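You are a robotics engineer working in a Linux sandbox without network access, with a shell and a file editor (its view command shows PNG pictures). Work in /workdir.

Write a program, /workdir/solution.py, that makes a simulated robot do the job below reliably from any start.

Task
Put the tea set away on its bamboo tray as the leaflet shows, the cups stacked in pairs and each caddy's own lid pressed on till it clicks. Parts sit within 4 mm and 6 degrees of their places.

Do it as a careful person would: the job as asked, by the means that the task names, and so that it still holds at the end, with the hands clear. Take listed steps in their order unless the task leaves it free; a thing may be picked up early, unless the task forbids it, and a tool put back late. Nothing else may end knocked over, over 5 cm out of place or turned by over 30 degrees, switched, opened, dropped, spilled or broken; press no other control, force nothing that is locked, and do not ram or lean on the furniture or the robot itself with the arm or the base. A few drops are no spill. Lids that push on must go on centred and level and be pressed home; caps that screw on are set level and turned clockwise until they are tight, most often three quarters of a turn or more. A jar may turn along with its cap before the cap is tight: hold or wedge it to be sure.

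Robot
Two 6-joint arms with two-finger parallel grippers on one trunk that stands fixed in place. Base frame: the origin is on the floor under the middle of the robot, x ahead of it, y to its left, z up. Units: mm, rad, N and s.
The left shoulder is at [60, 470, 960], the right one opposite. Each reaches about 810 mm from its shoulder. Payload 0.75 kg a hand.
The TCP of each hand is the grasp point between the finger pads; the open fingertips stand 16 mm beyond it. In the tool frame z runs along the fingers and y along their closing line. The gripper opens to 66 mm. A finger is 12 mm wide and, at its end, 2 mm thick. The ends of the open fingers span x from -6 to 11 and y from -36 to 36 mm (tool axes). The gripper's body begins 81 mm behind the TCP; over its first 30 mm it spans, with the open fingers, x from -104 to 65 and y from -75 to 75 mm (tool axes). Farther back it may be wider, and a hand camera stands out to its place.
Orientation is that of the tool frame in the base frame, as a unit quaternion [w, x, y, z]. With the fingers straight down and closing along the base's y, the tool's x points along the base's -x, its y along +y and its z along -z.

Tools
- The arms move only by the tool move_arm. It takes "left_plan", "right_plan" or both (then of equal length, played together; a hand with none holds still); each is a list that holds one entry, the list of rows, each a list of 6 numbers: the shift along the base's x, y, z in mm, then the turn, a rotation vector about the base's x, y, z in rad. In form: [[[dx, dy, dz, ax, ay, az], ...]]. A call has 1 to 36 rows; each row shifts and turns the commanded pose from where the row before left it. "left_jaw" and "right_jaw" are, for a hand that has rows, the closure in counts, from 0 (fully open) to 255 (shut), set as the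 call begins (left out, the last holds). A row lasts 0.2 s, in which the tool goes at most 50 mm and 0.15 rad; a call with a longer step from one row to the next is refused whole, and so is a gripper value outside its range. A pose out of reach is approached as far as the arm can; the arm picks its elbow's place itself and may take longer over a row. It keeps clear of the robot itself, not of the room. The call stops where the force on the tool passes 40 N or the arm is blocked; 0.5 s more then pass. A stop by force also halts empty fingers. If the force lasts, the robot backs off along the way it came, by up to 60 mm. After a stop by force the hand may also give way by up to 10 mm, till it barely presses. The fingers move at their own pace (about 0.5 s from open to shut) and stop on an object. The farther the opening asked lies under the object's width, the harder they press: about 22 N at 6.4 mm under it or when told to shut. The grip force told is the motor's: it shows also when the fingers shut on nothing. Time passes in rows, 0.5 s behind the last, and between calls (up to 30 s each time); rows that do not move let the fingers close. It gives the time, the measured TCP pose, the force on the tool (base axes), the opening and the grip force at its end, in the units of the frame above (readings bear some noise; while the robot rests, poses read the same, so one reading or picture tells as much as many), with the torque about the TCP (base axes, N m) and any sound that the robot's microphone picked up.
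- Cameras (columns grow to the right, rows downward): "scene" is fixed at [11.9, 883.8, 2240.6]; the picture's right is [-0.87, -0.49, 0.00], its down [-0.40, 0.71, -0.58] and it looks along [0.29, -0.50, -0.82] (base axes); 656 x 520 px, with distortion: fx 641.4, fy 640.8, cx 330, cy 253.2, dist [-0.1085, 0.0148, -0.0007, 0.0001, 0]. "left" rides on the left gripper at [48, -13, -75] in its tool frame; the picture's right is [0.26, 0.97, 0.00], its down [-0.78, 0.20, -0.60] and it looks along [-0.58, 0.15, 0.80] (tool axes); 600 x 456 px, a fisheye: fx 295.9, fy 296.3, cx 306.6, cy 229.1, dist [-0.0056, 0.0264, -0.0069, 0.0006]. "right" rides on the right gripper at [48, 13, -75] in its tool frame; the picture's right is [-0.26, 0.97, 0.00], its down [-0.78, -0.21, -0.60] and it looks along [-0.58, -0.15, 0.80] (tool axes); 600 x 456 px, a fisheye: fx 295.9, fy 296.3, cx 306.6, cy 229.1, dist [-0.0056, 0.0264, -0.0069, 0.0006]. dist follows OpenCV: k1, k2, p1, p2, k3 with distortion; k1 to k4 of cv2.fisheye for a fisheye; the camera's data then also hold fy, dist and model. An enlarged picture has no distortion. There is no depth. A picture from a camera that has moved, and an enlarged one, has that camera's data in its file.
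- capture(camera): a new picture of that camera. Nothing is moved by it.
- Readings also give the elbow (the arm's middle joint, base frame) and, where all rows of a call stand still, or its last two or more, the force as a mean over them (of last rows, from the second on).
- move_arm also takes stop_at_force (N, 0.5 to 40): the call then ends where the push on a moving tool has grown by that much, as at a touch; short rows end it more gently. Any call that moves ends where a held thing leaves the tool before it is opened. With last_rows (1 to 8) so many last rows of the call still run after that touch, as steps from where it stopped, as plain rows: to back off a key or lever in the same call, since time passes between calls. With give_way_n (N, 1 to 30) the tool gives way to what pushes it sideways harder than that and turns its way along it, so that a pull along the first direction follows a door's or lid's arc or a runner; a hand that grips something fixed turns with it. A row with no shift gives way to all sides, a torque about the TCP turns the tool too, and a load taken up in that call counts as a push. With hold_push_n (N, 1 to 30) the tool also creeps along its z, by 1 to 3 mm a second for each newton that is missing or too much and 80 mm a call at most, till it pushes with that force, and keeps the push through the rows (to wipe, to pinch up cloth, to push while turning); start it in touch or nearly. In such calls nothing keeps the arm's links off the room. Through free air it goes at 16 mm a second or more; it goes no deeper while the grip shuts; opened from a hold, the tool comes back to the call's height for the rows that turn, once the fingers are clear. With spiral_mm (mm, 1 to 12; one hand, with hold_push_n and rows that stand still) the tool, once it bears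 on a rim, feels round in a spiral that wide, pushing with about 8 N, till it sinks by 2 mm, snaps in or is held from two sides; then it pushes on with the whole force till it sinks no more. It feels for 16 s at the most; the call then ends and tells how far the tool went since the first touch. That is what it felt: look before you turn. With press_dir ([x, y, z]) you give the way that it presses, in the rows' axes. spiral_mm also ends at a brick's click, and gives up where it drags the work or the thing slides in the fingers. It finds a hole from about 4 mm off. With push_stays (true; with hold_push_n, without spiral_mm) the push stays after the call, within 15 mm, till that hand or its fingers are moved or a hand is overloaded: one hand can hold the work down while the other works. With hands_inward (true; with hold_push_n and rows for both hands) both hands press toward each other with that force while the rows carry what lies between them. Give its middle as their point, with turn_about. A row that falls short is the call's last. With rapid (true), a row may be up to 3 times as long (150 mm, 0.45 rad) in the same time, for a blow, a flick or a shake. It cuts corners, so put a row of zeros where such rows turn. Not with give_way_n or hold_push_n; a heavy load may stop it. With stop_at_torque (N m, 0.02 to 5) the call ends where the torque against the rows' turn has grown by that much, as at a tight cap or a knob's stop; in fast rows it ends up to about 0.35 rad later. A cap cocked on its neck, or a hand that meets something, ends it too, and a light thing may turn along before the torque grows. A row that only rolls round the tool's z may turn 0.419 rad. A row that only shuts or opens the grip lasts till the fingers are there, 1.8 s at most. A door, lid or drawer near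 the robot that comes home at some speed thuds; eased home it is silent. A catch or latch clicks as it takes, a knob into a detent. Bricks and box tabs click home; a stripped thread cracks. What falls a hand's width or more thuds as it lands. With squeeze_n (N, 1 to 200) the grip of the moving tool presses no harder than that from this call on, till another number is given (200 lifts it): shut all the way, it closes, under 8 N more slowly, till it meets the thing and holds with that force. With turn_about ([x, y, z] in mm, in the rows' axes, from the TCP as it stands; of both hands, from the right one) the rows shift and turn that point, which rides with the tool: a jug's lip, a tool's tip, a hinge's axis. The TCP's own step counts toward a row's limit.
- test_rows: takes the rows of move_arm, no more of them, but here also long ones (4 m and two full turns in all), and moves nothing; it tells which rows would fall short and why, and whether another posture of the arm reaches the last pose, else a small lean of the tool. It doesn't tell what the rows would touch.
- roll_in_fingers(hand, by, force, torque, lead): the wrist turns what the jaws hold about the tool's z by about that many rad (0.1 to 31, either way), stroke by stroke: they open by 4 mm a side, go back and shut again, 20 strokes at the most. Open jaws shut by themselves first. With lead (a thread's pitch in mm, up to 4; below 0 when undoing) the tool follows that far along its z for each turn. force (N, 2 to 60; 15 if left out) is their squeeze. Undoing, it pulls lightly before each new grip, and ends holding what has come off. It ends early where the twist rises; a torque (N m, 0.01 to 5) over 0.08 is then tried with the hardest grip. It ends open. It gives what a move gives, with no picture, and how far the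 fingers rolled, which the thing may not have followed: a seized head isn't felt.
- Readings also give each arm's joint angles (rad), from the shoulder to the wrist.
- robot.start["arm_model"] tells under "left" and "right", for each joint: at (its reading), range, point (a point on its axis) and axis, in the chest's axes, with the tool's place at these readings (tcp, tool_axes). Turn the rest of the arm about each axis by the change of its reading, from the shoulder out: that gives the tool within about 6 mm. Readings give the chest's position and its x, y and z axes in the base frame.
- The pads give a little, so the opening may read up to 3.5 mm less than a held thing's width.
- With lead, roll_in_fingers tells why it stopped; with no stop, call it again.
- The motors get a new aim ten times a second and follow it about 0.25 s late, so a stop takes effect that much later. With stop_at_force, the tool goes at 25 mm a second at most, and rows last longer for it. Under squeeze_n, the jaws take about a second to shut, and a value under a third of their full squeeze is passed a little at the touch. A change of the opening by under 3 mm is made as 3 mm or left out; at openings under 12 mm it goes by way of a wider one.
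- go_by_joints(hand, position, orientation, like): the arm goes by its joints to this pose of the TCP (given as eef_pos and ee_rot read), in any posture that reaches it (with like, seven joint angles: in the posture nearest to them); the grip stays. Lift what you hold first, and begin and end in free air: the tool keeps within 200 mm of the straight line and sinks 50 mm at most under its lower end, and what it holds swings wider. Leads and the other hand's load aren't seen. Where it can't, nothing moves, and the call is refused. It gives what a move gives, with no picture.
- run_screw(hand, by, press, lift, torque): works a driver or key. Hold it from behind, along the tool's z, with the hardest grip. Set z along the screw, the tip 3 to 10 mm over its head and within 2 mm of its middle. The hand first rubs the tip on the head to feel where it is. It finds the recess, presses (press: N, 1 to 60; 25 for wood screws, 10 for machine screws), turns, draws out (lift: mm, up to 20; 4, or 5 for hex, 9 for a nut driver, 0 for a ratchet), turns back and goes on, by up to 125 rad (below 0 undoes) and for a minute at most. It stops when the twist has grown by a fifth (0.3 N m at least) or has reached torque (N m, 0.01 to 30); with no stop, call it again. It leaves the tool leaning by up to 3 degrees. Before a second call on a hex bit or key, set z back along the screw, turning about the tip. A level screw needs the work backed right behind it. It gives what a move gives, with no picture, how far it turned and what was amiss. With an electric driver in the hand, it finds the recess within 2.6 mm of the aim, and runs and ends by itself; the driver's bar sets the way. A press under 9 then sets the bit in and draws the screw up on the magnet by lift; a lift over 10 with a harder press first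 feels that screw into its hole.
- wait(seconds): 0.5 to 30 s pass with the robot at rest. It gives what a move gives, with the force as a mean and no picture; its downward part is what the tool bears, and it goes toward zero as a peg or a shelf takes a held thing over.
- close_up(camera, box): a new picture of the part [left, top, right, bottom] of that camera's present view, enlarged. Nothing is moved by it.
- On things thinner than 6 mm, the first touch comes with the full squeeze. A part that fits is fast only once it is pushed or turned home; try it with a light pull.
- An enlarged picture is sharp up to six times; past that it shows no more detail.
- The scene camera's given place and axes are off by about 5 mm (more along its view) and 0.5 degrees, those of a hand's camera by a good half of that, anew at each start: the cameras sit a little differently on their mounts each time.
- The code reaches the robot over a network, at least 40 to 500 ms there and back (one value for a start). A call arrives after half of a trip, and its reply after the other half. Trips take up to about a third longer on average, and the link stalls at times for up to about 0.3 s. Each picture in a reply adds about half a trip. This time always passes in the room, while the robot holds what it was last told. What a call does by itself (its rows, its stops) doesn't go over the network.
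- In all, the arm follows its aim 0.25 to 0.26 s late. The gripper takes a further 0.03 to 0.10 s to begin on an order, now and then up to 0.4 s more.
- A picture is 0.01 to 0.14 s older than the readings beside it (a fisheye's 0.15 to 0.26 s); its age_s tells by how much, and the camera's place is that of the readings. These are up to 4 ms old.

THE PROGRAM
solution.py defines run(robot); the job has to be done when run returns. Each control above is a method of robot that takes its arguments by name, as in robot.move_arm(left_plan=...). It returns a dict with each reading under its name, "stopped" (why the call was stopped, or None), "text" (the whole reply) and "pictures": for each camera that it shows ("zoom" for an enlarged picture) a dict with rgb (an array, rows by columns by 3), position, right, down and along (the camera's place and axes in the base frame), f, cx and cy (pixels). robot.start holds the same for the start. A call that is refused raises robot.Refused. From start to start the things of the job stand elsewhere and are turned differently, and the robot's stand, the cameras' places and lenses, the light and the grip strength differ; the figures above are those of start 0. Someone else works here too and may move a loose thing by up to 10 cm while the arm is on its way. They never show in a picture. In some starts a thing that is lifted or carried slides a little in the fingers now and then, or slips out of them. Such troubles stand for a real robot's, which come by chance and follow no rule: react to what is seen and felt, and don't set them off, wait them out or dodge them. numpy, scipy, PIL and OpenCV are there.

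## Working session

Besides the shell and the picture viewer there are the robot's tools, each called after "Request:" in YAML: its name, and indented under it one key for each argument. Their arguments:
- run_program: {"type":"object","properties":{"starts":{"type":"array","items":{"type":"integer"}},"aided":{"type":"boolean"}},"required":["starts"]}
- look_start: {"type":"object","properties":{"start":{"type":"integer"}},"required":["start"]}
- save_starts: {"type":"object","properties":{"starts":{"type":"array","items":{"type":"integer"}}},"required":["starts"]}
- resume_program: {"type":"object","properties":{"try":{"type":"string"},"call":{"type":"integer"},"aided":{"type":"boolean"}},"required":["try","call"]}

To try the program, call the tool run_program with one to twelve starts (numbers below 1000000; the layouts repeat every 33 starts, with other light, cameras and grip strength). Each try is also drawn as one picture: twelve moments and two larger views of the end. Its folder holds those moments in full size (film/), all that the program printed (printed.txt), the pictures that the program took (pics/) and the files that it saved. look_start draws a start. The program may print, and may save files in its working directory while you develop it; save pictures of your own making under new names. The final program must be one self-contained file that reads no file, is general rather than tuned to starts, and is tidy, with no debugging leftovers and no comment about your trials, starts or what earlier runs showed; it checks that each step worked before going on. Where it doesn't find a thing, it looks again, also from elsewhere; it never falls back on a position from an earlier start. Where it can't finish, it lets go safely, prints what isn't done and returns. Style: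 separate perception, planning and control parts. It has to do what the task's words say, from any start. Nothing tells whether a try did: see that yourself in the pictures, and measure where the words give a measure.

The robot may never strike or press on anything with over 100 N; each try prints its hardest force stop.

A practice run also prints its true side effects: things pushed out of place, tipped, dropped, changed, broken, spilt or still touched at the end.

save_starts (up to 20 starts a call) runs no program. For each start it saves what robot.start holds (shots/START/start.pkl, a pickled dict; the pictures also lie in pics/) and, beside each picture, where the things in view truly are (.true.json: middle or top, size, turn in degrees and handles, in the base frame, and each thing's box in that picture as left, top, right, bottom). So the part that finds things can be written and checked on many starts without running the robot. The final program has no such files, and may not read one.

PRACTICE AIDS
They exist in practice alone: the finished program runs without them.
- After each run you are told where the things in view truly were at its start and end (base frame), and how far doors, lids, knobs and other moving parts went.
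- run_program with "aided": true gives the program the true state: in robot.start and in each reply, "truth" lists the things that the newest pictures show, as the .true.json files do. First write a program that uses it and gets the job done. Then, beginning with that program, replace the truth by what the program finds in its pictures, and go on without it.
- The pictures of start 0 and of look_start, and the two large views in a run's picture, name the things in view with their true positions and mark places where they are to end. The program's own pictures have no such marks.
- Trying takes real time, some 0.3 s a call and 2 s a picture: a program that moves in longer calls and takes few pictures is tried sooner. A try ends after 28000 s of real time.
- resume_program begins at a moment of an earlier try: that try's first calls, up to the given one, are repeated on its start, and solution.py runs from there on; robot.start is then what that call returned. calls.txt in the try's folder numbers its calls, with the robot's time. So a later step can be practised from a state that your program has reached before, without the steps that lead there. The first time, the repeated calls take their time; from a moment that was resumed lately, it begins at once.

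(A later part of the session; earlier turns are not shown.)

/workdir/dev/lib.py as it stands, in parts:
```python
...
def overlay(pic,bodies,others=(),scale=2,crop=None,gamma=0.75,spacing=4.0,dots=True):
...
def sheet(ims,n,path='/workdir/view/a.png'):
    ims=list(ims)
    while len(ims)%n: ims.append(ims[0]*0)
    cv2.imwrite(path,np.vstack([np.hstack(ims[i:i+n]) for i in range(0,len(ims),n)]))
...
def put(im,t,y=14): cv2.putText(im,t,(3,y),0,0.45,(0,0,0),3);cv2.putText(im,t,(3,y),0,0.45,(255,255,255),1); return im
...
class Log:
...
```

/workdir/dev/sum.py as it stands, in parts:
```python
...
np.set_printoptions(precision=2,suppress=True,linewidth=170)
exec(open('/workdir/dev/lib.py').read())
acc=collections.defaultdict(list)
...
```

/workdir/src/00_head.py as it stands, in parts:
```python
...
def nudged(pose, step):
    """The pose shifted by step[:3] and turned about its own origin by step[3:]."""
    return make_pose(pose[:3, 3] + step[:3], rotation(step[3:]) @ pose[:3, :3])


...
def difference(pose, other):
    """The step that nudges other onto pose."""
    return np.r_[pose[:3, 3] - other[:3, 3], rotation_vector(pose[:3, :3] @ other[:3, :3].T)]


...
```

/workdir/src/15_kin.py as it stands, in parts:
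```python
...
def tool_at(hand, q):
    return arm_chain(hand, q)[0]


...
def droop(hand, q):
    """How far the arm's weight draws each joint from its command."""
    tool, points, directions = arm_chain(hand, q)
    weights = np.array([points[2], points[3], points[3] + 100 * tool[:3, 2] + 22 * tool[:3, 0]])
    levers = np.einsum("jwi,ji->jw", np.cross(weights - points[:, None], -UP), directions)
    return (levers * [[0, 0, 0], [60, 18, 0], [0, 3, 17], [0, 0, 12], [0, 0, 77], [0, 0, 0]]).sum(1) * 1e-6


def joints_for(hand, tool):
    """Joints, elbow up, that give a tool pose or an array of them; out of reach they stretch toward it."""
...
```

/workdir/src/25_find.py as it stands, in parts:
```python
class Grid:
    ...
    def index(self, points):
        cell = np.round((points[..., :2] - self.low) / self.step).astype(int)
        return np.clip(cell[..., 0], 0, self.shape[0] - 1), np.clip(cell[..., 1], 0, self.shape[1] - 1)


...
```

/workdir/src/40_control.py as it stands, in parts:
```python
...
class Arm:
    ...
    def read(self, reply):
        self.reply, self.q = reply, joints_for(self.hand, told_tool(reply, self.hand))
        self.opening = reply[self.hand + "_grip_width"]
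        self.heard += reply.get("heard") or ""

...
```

```bash
cd /workdir && sed -n 1,200p dev/lib.py | sed -n 1,140p; sed -n 219,226p runs/019_start115/notes.txt | cut -c1-170
```

```text
import glob,pickle,json,sys,time
for _f in sorted(glob.glob('/workdir/src/*.py')):
    exec(compile(open(_f).read(),_f,'exec'),globals())
np.set_printoptions(precision=2,suppress=True,linewidth=170)
SH={'bamboo tea tray':TRAY,'small clay pot':POT,'steel infuser':INFUSER,'clay pot lid':POT_LID,'small pitcher':PITCHER,'tasting cup':CUP,'green caddy':CADDY['green'],'red caddy':CADDY['red'],'green caddy lid':CADDY_LID['green'],'red caddy lid':CADDY_LID['red']}
def truth(s):
    out={}
    for c in ['scene','left','right']:
        for t in json.load(open(f'/workdir/shots/{s%33}/pics/000_{c}.true.json'))['things']:
            out[(t['name'],tuple(t['centre']))]=t
    return list(out.values())
def tbodies(T):
    out=[]
    for t in T:
        if t['name'] in SH:
            p=upright(*t['centre'][:2],t['foot_top_z'][0],t['yaw']*DEG)
            out.append(Body(SH[t['name']],p,t['name']))
    return out
def overlay(pic,bodies,others=(),scale=2,crop=None,gamma=0.75,spacing=4.0,dots=True):
    im=np.clip(((pic.rgb*pic.gains)[:,:,::-1]/255.)**gamma*280,0,255).astype('uint8')
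    im=cv2.resize(im,None,fx=scale,fy=scale,interpolation=cv2.INTER_CUBIC)
    e=visible_edges(pic,bodies,others,spacing) if bodies else []
    if len(e):
        px,n=e.in_picture(pic)
        m,c=nearest_edges(pic,e,px,n,2)
        for p,mm,cc in zip(px,m,c) if dots else ():
            q=np.round((p+0.5)*scale-0.5).astype(int); k=2 if scale>1 else 1
            im[max(q[1],0):q[1]+k,max(q[0],0):q[0]+k]=(0,255,255) if abs(mm)<1.1 and cc>0.5 else (255,0,255)
    if crop:
        a=px if len(e) else np.array([[0,0],[600,456]]); c=(a.min(0)+a.max(0))/2*scale; w=max((a.max(0)-a.min(0)).max()*scale*1.2,50)
        M=np.array([[crop/w,0,crop/2-c[0]*crop/w],[0,crop/w,crop/2-c[1]*crop/w]])
        im=cv2.warpAffine(im,M,(crop,crop),flags=cv2.INTER_LINEAR)
    return im
def told_mount(r,h,p=None):
    p=p or r['pictures'][h]
    return inverse(tool_pose(r,h))@make_pose(p['position'],Rotation.from_matrix(np.c_[p['right'],p['down'],p['along']]).as_matrix())
def sheet(ims,n,path='/workdir/view/a.png'):
    ims=list(ims)
    while len(ims)%n: ims.append(ims[0]*0)
    cv2.imwrite(path,np.vstack([np.hstack(ims[i:i+n]) for i in range(0,len(ims),n)]))
def loadpic(f):
    d=json.load(open(f[:-4]+'.json')); d['rgb']=cv2.imread(f)[:,:,::-1].copy(); return d
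def put(im,t,y=14): cv2.putText(im,t,(3,y),0,0.45,(0,0,0),3);cv2.putText(im,t,(3,y),0,0.45,(255,255,255),1); return im
def tool_pose(r,h):
    q=r[h+'_ee_rot']; return make_pose(r[h+'_eef_pos'],Rotation.from_quat([*q[1:],q[0]]).as_matrix())
def TB(T):
    B=tbodies(T)
    for b in B:
        if b.shape is PITCHER: b.pose=b.pose@upright(0,0,0,np.pi)
        if b.shape is POT: b.pose=b.pose@make_pose((-1.0,0,0))
    return B
def load_survey(f):
    S=pickle.load(open(f,'rb')); M={}
    for h,(m,v) in S['models'].items(): M[h]=ArmModel(h,m); M[h].set(v)
    P=[Picture(d,M[h],q,o) for h,q,o,d in S['pics']]
    B=TB(S['truth']); G=S['tray']@inverse([b for b in B if b.shape is TRAY][0].pose)
    S['gauge']=G
    return S,M,P,[b.at(G@b.pose) for b in B]
class Log:
    def __init__(s,d):
        d=glob.glob('/workdir/runs/'+d+'/log.pkl')[0]; s.__dict__.update(pickle.load(open(d,'rb'))); s.dir=d[:-8]
    def get(s,v):
        if isinstance(v,tuple) and v and v[0]=='pic':
            d=dict(s.raw[v[1]]); d['rgb']=cv2.imdecode(d['rgb'],1); m=ArmModel(v[2],s.mounts[v[2]]); m.set(v[5]); p=Picture(d,m,v[3],v[4]); p.truth=d['truth']; p.number=v[1]; return p
        if isinstance(v,tuple) and v and v[0]=='body': return Body(PARTS.get(v[3],TRAY),v[2],v[1])
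        if isinstance(v,list): return [s.get(x) for x in v]
        return v
    def __getitem__(s,i): return s.get(s.log[i][2])
    def tags(s,*t): return [i for i,e in enumerate(s.log) if e[0] in t]
    def show(s,idx,n=4,crop=320,**k):
        ims=[]
        for i in idx:
            v=s[i]; ims.append(put(overlay(v[0],v[1],v[2],crop=crop,**k),'%d %s %.2f'%(i,s.log[i][0],v[3]['support'])))
        sheet(ims,n)
218 #454 in hand sup 0.76 n 263 [0.0 0.1 0.0 | 0.1 -0.0 0.0]
219 #454 tray sup 0.62 n 621 [-0.4 -0.4 -1.1 | -0.1 -0.1 -0.2]
220 #454 base sup 0.52 n 110 [-0.  -0.3  0. ]
221 #456 hover [0.1 -0.1 -1.4 | 0.3 0.1 -0.0]
222 #457 entered [3.1 -3.0 0.5 | -0.8 -0.4 -0.2]
223 #459 in hand sup 0.75 n 261 [0.0 0.0 0.0 | 0.0 -0.0 0.0]
224 #459 tray sup 0.63 n 607 [0.5 0.4 -0.3 | -0.1 -0.1 -0.0]
225 #459 base sup 0.53 n 111 [-0.1  0.1  0. ]
```

```bash
cd /workdir && cat > dev/t46.py <<'E'
exec(open('/workdir/dev/lib.py').read())
L=Log('019_start115')
ims=[]
for i in (102,103,218,219,220):
    v=L[i]; ims.append(put(overlay(v[0],v[1],v[2],scale=3,crop=520 ),'%d %s %.2f'%(i,L.log[i][0],v[3]['support'])))
v=L[218]; ims.append(overlay(v[0],v[1],v[2],scale=3,crop=520,dots=False))
sheet(ims,3)
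E
python dev/t46.py
```

```text
(no output)
```

View /workdir/view/a.png

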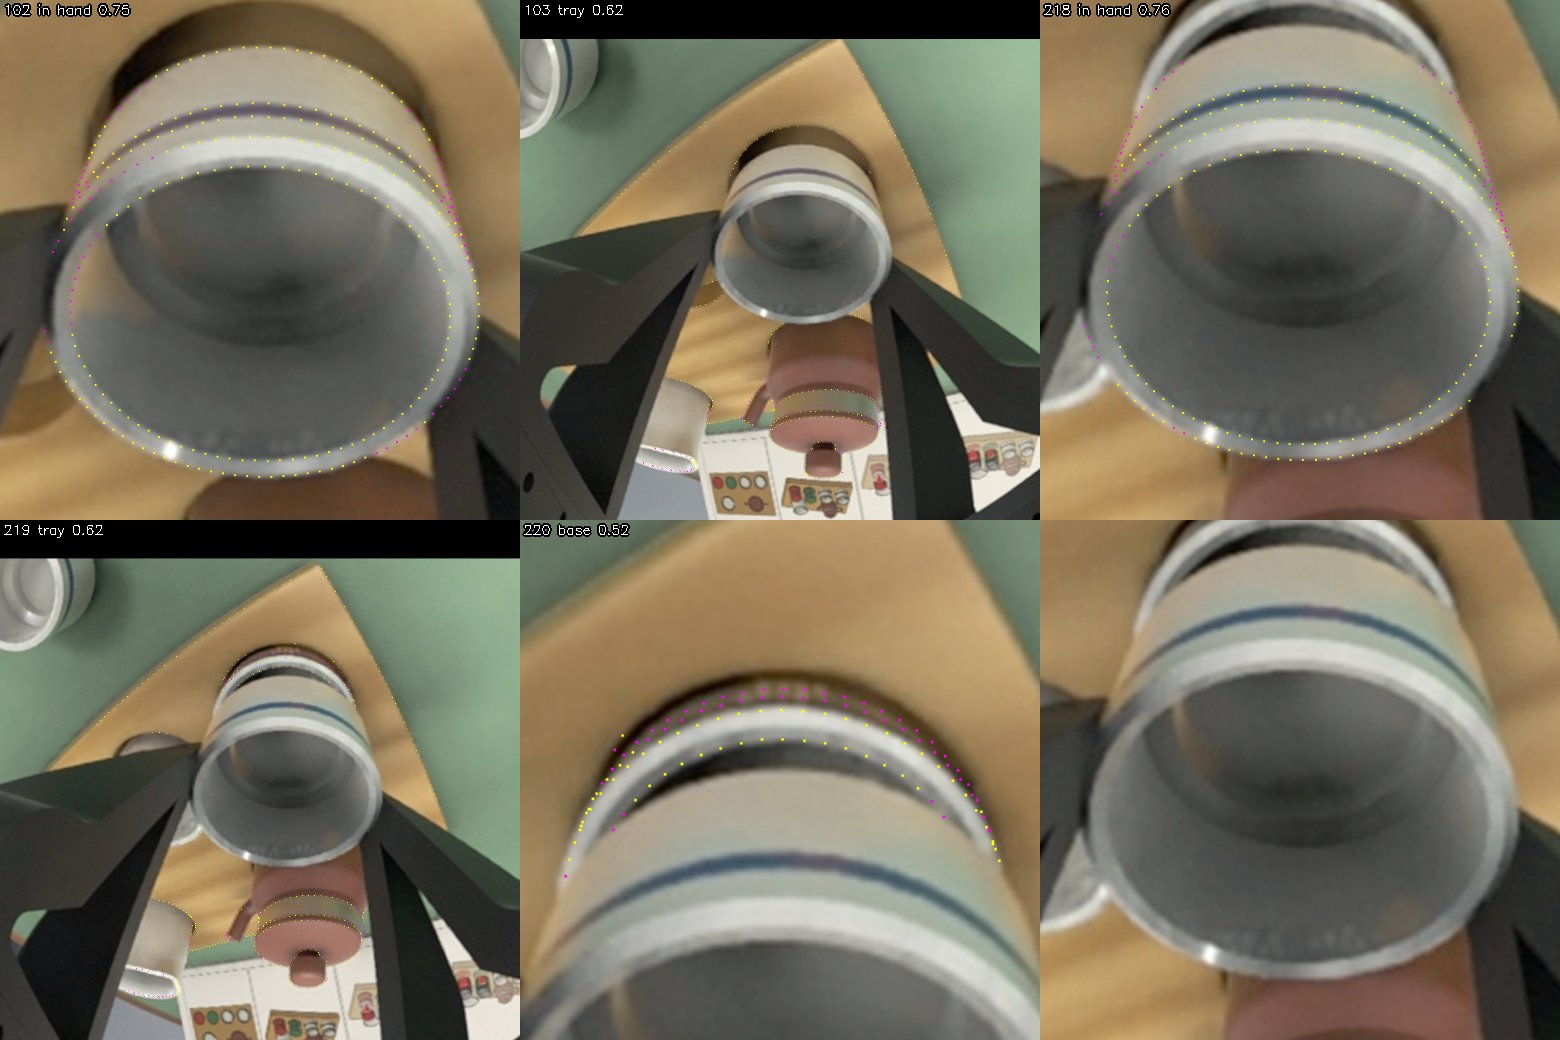

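```bash
cd /workdir && cat > dev/t47.py <<'E'
exec(open('/workdir/dev/lib.py').read())
np.set_printoptions(precision=1,suppress=True,linewidth=200)
L=Log(sys.argv[1]); a,b=int(sys.argv[2]),int(sys.argv[3])
for (n,h,q0,c0,cs,q1,sl,op,o,w,F) in L.moves:
    if a<=n<=b:
        pull=(cs[-1]+droop(h,q1)-q1)*1e3
        print(n,len(cs),'dcmd',((cs[-1]-c0)*1e3)[[0,1,2,4]],'dq',((q1-q0)*1e3)[[0,1,2,4]],'pull',pull[[0,1,2,4]],'slack',(sl*1e3)[[0,1,2,4]],'dxyz',tool_at(h,q1)[:3,3]-tool_at(h,q0)[:3,3])
print(q1)
E
python dev/t47.py 019_start115 448 500
```

```text
448 4 dcmd [  0.  -72.2 -20.2  60.9] dq [ -0.4 -43.6  -6.1  49.5] pull [  3.3 -17.   -3.4   5.9] slack [  2.8 -15.   -2.3   2.5] dxyz [-0.3 -0.1 23.7]
450 12 dcmd [-125.3  192.3 -475.6  306.7] dq [-125.   165.7 -492.9  320.4] pull [ 0.8 13.4 14.9 -8.5] slack [-2.8 15.   5.  -2.5] dxyz [ -2.9 -89.6  49. ]
452 6 dcmd [  7.   16.9  29.4 -48.3] dq [  2.4  18.5  32.4 -44.3] pull [ 2.4 15.5  0.4 -1.4] slack [ 3.  15.   5.  -2.5] dxyz [  0.2   2.8 -20.2]
453 1 dcmd [-5.8  0.4  0.4 -3.3] dq [-0.3  3.1  2.6 -8.6] pull [-3.1 11.9  0.7  2.8] slack [-2.5 15.   4.2 -2.5] dxyz [ 0.2 -0.6 -2.4]
455 2 dcmd [ -0.5  10.3  10.  -19.4] dq [-2.1 10.2  1.4 -4.1] pull [ -1.6  10.6   8.2 -11. ] slack [-3.  15.   5.  -2.5] dxyz [-1.3  0.2 -6.5]
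456 1 dcmd [ 2.8  2.4 -4.9  0.1] dq [ 0.4  5.1 -8.  -1.5] pull [ 0.3 10.   7.5 -5. ] slack [ 0.2 15.   2.1 -2.5] dxyz [ 1.3 -1.2 -0.4]
457 5 dcmd [  3.8   6.7  20.2 -27.9] dq [  3.4   0.1   6.3 -26.5] pull [ 0.6 18.7 18.3 -4.6] slack [ 3.  15.   5.  -2.5] dxyz [ 2.9 -2.1 -1. ]
458 5 dcmd [ -6.  -55.6 -23.9  49.4] dq [ -0.8 -20.7  -2.9  35.5] pull [ -4.6 -16.4  -2.7   9.2] slack [ -3.  -15.   -0.3   2.5] dxyz [-3.1  1.7 12.1]
460 3 dcmd [  1.9  42.   12.7 -25.5] dq [ -1.9   9.9   2.9 -15. ] pull [-2.  16.5  5.5  0.4] slack [-3.  15.   4.  -2.5] dxyz [ 0.3 -0.8 -6.4]
461 1 dcmd [ 6.4 -1.   6.1 -5.1] dq [  2.    1.   12.9 -11.1] pull [ 2.5 14.  -0.6  5. ] slack [ 3.  15.   5.  -2.5] dxyz [ 0.   2.  -4.4]
462 1 dcmd [-3.3  1.2 -8.4  7.4] dq [-0.3 -1.2  2.6  1.2] pull [-0.4 15.  -8.4  7.6] slack [-0.2 13.8 -0.4  2.5] dxyz [-0.5  0.6 -0.2]
463 1 dcmd [-3.1  0.2 -5.7  0.7] dq [ -1.7   3.9 -17.6  13.6] pull [-1.8  9.7  6.9 -8. ] slack [-3.  13.6 -5.   2.5] dxyz [ 0.4 -1.8  2.9]
464 1 dcmd [ 5.4  0.4 -0.8  3.6] dq [ 0.3  0.7 -1.3  0.7] pull [ 3.  12.5  0.9  0.5] slack [ 2.5 13.2 -2.7  1.8] dxyz [ 0.2 -0.   0. ]
465 1 dcmd [0.6 0.  3.4 0.1] dq [-0.  -0.1  1.  -2.8] pull [ 3.6 13.2  2.   4.2] slack [ 3.  13.2  0.7  1.5] dxyz [ 0.3 -0.1 -0.2]
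466 1 dcmd [-0.  -0.   3.   1.1] dq [ 1.5 -0.   9.3 -5.5] pull [ 1.9 13.2 -4.   9.8] slack [ 3.  13.2  3.4  2.5] dxyz [-0.6  1.4 -2.8]
467 4 dcmd [ -5.1  14.    8.3 -23.8] dq [ -0.7   0.4   4.4 -16.7] pull [-2.  25.   3.8 -0.8] slack [-2.  15.   5.  -2.5] dxyz [ 1.5 -1.3 -1.1]
468 5 dcmd [ -0.4 -55.5 -28.9  49.5] dq [ -0.8 -10.  -29.   49.8] pull [ -1.6 -20.5   3.9  -1.2] slack [ -2.4 -15.   -5.    2.5] dxyz [-0.9  0.  13.7]
470 3 dcmd [ -1.3  42.7  18.5 -25.3] dq [ -1.5   9.2   6.2 -14.3] pull [-3.1 14.3 13.1 -8.5] slack [-3.  15.   5.  -2.5] dxyz [-0.6 -0.5 -7.1]
471 1 dcmd [ 4.9 -0.3  4.7 -4.8] dq [ 0.6 -0.5  8.3 -7.7] pull [ 1.6 15.5  5.6 -2.2] slack [ 1.5 15.   5.  -2.5] dxyz [-0.2  0.7 -2.1]
472 6 dcmd [ -4.6  12.4   8.1 -20.5] dq [ -0.8   2.1  13.2 -27.6] pull [-2.1 25.9  0.2  4.9] slack [-2.2 15.   5.  -2.5] dxyz [ 1.2 -0.9 -4.6]
473 5 dcmd [  0.7 -55.4 -29.   49.6] dq [ -1.2 -18.1  -9.9  39.4] pull [ -0.2 -11.6 -18.9  15. ] slack [ -1.5 -15.   -5.    2.5] dxyz [-2.1  1.6 12.6]
475 3 dcmd [ -3.   40.6  14.2 -28.4] dq [ -1.8   8.1   4.5 -18.7] pull [-3.3 20.5 -8.7  6.3] slack [-3.  15.  -4.6 -2.5] dxyz [ 0.5 -1.4 -5.7]
476 1 dcmd [ 0.  -3.  19.1 -9.5] dq [  0.4   5.1  13.3 -10.1] pull [-3.7 10.   1.3  2.5] slack [-3.  15.   5.  -2.5] dxyz [-1.6  1.7 -7. ]
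477 1 dcmd [  0.1   3.9 -18.2  12.4] dq [-0.4 -1.1 -3.4  4.5] pull [ -3.1  16.  -12.1   7.9] slack [-3.  15.  -5.   2.5] dxyz [ 0.  -0.3  1.6]
478 1 dcmd [-0.1  0.2 -1.9  2. ] dq [-0.   0.1 -0.8  0.7] pull [ -3.1  14.7 -10.    6.3] slack [-3.  14.8 -5.   2.5] dxyz [ 0.  -0.1  0.2]
479 4 dcmd [ -0.3  16.   -1.8 -15.1] dq [  0.1  12.8 -19.9   2.7] pull [ -3.4  17.   10.4 -13.4] slack [-3.  15.  -5.  -2.5] dxyz [ 2.2 -2.2 -1.3]
480 5 dcmd [ -0.  -55.5 -18.9  49.6] dq [ -0.4 -16.  -17.7  36.1] pull [ -3.1 -22.6   9.2   0. ] slack [ -3.  -15.   -5.    2.5] dxyz [-0.2  0.1 14.1]
482 3 dcmd [  1.4  52.6 -10.7 -13.7] dq [ -2.9  16.4  -5.  -10.5] pull [-0.3 15.7  3.6 -2.1] slack [-3.  15.  -3.2 -2.5] dxyz [ 0.6 -1.1 -7.9]
483 1 dcmd [ 5.7 -1.4 15.  -4.9] dq [ 0.   1.  -1.2  0.2] pull [ 4.3 14.1 16.8 -6.6] slack [ 3.  15.   5.  -2.5] dxyz [ 0.1 -0.1 -0.2]
484 1 dcmd [ 0.2 -1.1  2.3 -0.8] dq [ 0.6 -1.6  3.2 -2.5] pull [ 3.6 16.6 11.6 -2.2] slack [ 3.  15.   5.  -2.5] dxyz [-0.1  0.1  0. ]
485 1 dcmd [ 0.4 -2.5  4.8 -3.2] dq [ 0.1  0.1 -0.3  0.3] pull [ 3.9 14.9 14.8 -5.2] slack [ 3.  15.   5.  -2.5] dxyz [-0.  0. -0.]
486 1 dcmd [ 0.2 -1.6  3.  -1.4] dq [ 0.1 -0.4  0.7 -0.3] pull [ 3.8 15.4 13.6 -4.3] slack [ 3.  15.   5.  -2.5] dxyz [0.  0.1 0. ]
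487 1 dcmd [ 0.2 -1.8  3.4 -1.8] dq [ 0.1 -1.   2.2 -1.2] pull [ 3.7 16.  11.8 -3.4] slack [ 3.  15.   5.  -2.5] dxyz [-0.1  0.2 -0.1]
488 1 dcmd [ 0.2 -2.1  3.9 -2.4] dq [ 0.7 -1.6  3.3 -2.6] pull [ 3.1 16.6 10.2 -2.3] slack [ 3.  15.   5.  -2.5] dxyz [-0.1  0.1  0. ]
489 1 dcmd [ 0.5 -2.4  4.4 -3. ] dq [-0.  -0.7  1.4 -0.7] pull [ 3.7 15.7 11.8 -4.2] slack [ 3.  15.   5.  -2.5] dxyz [-0.1  0.1  0. ]
490 1 dcmd [ 0.1 -1.9  3.5 -2.1] dq [ 0.7 -0.9  1.4 -0.4] pull [ 3.  15.9 11.5 -4.7] slack [ 3.  15.   5.  -2.5] dxyz [0.2 0.4 0.1]
491 7 dcmd [  0.4  16.5   0.9 -13.5] dq [  2.2   1.    1.  -14. ] pull [ 1.2 32.6  9.1 -2.7] slack [ 3.  15.   5.  -2.5] dxyz [ 2.1 -1.3 -0.3]
492 3 dcmd [ -6.  -55.  -29.7  49.8] dq [ -0.3 -12.7  -1.7  41.5] pull [ -4.6  -9.8 -19.    5.4] slack [ -3.  -15.   -5.    2.5] dxyz [-4.7  3.8  6.7]
494 3 dcmd [  1.7  53.3 -10.7   8.9] dq [ -1.4  21.7 -13.5  15.7] pull [ -2.5  23.1 -18.7   1.7] slack [-3.  15.  -5.   2.5] dxyz [-2.4  1.  -9.2]
495 1 dcmd [  6.4  -3.1  15.1 -21. ] dq [ 4.2  2.8 -4.3 -6.8] pull [ -0.   12.2   8.4 -13.5] slack [ 3.  15.  -0.5 -2.5] dxyz [ 3.5  0.4 -0.1]
496 1 dcmd [-7.1  0.3  4.2 -1.5] dq [ -2.5  -1.6  17.9 -16.4] pull [ -3.9  16.3 -10.5   6.9] slack [-3.  14.7  3.5 -2.5] dxyz [-2.  -0.  -4.3]
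497 1 dcmd [-0.1  0.9 -9.7  1.6] dq [ 0.  -0.5 -9.8  7.6] pull [-4.  14.2 -3.1 -4.4] slack [-3.  13.8 -4.7  0.3] dxyz [ 0.7 -1.   3.2]
498 5 dcmd [-0.4 20.6 -9.2 -7.2] dq [ -1.3  18.7 -23.5  -1.8] pull [-2.9 16.7 10.1 -7.8] slack [-3.  15.  -5.  -2.5] dxyz [ 2.3 -3.3 -3.6]
499 5 dcmd [  0.2 -54.6 -20.2  49.9] dq [ -1.6 -20.6  -3.5  37.8] pull [ -1.1 -17.5  -6.5   4.2] slack [ -2.7 -15.   -5.    2.5] dxyz [-3.2  2.1 12.3]
[-1.  -0.7  2.2 -0.   1.6  0. ]
```

```bash
cd /workdir && cat > dev/t48.py <<'E'
exec(open('/workdir/dev/lib.py').read())
import matplotlib; matplotlib.use('Agg'); import matplotlib.pyplot as plt
np.set_printoptions(precision=1,suppress=True,linewidth=200)
L=Log(sys.argv[1]); hand=sys.argv[2]
C=None; out=[]
for (n,h,q0,c0,cs,q1,sl,op,o,w,F) in L.moves:
    if h!=hand: continue
    if C is None: C=tool_at(h,c0)
    P=[tool_at(h,q) for q in [c0,*cs]]
    for a,b in zip(P,P[1:]): C=nudged(C,difference(b,a))
    qc=joints_for(h,C)
    out.append(np.r_[n,difference(P[-1],C),(qc+droop(h,q1)-q1)*1e3,(cs[-1]+droop(h,q1)-q1)*1e3,sl*1e3,q1])
out=np.array(out)
fig,ax=plt.subplots(5,1,figsize=(16,12))
ax[0].plot(out[:,0],out[:,1:4],'.-'); ax[0].set_title('guess - summed rows (mm)')
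ax[1].plot(out[:,0],out[:,4:7]*1e3,'.-'); ax[1].set_title('mrad')
for k,j in enumerate((1,2,4)):
    ax[2+k].plot(out[:,0],out[:,7+j],'.-',label='summed'); ax[2+k].plot(out[:,0],out[:,13+j],'.-',label='guess'); ax[2+k].plot(out[:,0],out[:,19+j],'k.',label='slack'); ax[2+k].legend(); ax[2+k].set_ylim(-60,60); ax[2+k].grid()
plt.tight_layout(); plt.savefig('view/a.png',dpi=80)
E
python dev/t48.py 019_start116 left
```

```text
Traceback (most recent call last):
  File "/workdir/dev/t48.py", line 2, in <module>
    import matplotlib; matplotlib.use('Agg'); import matplotlib.pyplot as plt
    ^^^^^^^^^^^^^^^^^
ModuleNotFoundError: No module named 'matplotlib'
```

View /workdir/view/a.png

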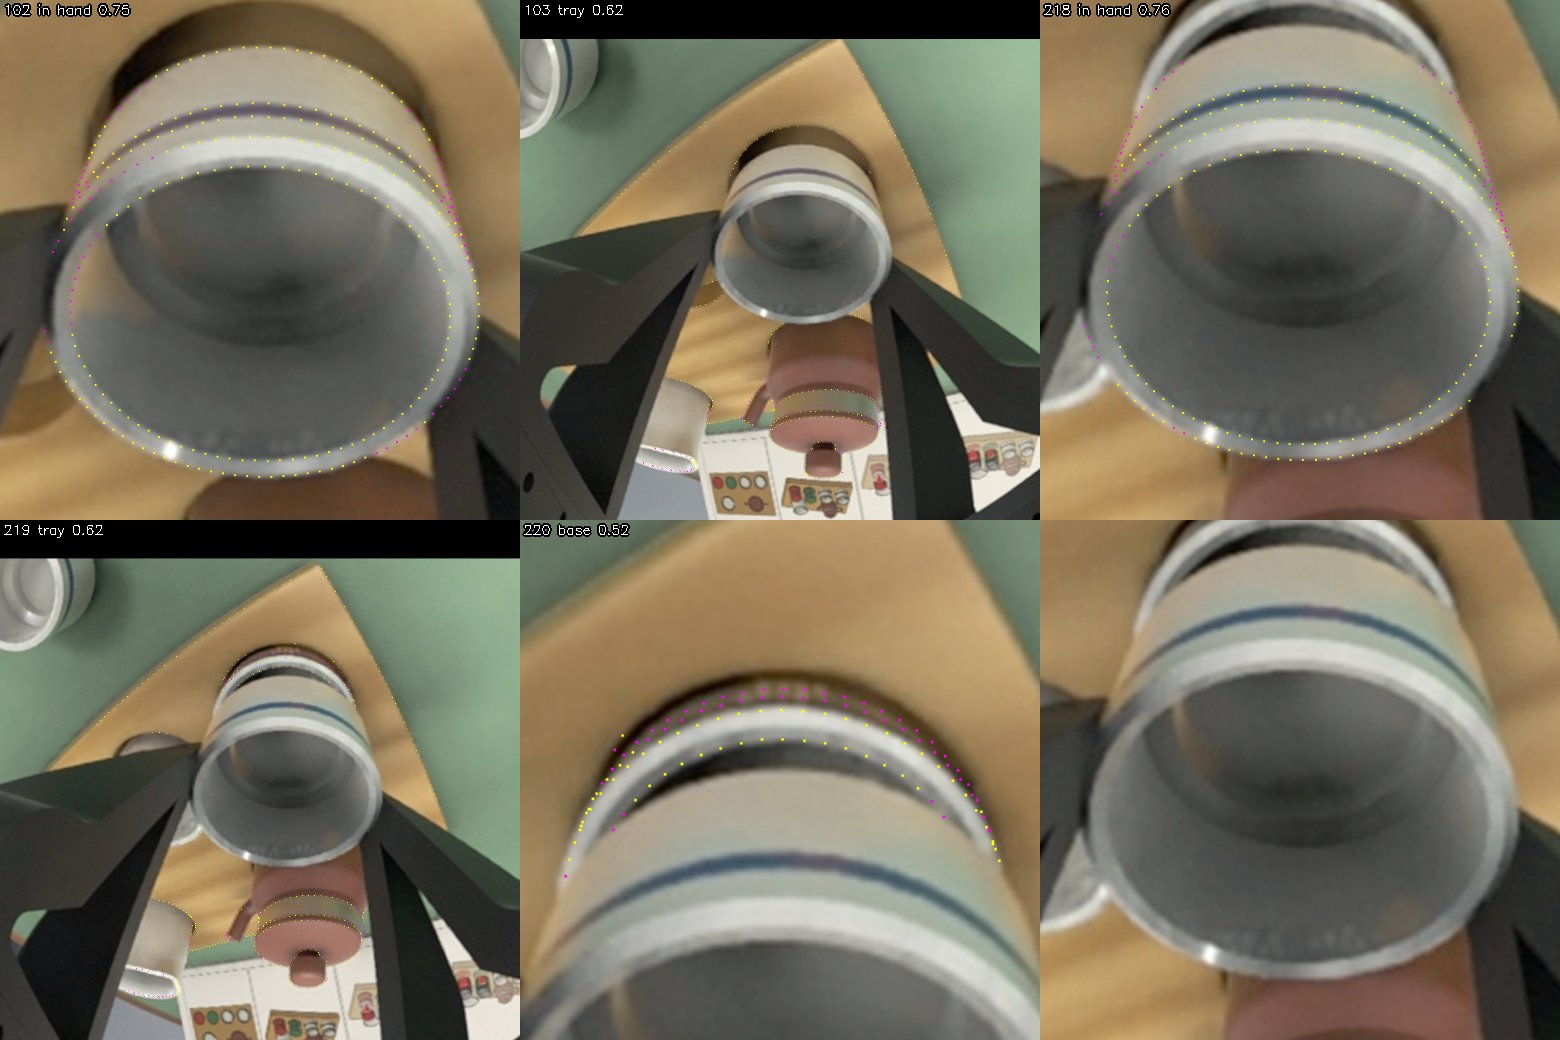

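```bash
cd /workdir && cat >> dev/lib.py <<'E'
COL=[(200,0,0),(0,140,0),(0,0,220),(0,0,0),(180,0,180),(0,160,200)]
def plot(x,ys,title='',lim=None,w=1400,h=200,lines=True):
    im=np.full((h,w,3),255,'uint8'); ys=np.array(ys,float).reshape(len(x),-1); lo,hi=lim or (np.nanmin(ys),np.nanmax(ys))
    X=((np.array(x)-np.min(x))/(np.ptp(x)+1e-9)*(w-50)+45).astype(int); f=lambda y:np.clip((hi-y)/(hi-lo)*(h-20)+10,0,h-1).astype(int)
    for t in np.linspace(lo,hi,5): cv2.line(im,(45,int(f(t))),(w,int(f(t))),(220,220,220)); cv2.putText(im,'%.3g'%t,(0,int(f(t))+4),0,0.4,(0,0,0))
    for t in np.linspace(np.min(x),np.max(x),8): cv2.putText(im,'%.3g'%t,(int((t-np.min(x))/(np.ptp(x)+1e-9)*(w-70)+35),h-1),0,0.35,(90,90,90))
    for k in range(ys.shape[1]):
        P=np.c_[X,f(np.nan_to_num(ys[:,k]))]
        if lines: cv2.polylines(im,[P.astype('int32')],False,COL[k%6])
        for p in P: cv2.circle(im,tuple(map(int,p)),2,COL[k%6],-1)
    cv2.putText(im,title,(60,14),0,0.5,(0,0,0)); return im
E
python - <<'E'
s=open('/workdir/dev/t48.py').read()
s=s.replace("import matplotlib; matplotlib.use('Agg'); import matplotlib.pyplot as plt\n","")
s=s[:s.index('fig,ax')]+"""x=np.arange(len(out))
sheet([plot(x,out[:,1:4],'guess - summed (mm) b,g,r'),plot(x,out[:,4:7]*1e3,'mrad')]+[plot(x,out[:,[7+j,13+j,19+j]],'joint %d pull: summed b, guess g, slack r'%j,(-50,50)) for j in (1,2,4)],1)
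"""
open('/workdir/dev/t48.py','w').write(s)
E
python dev/t48.py 019_start116 left
```

```text
(no output)
```

View /workdir/view/a.png

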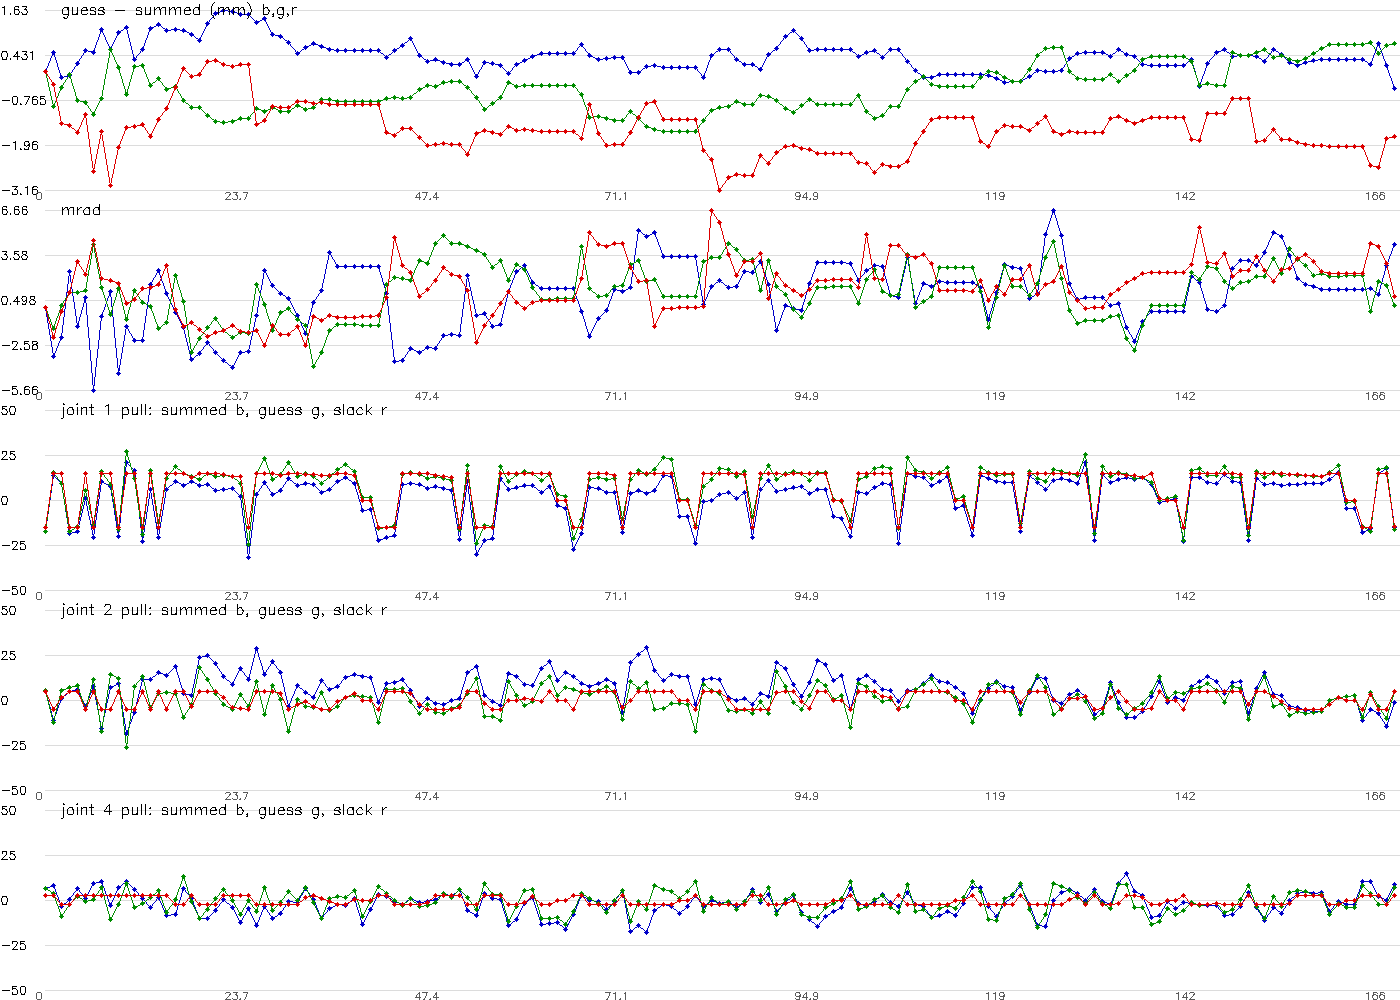

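```bash
cd /workdir && cat > dev/t46.py <<'E'
exec(open('/workdir/dev/lib.py').read())
L=Log('019_start115')
ims=[]
for i in (115,117,238,243,307,323):
    v=L[i]; ims.append(put(overlay(v[0],v[1],v[2],scale=1,dots=i in(115,117,307)),'%d %s %.2f'%(i,L.log[i][0],v[3]['support'])))
sheet(ims,3)
E
python dev/t46.py
```

```text
(no output)
```

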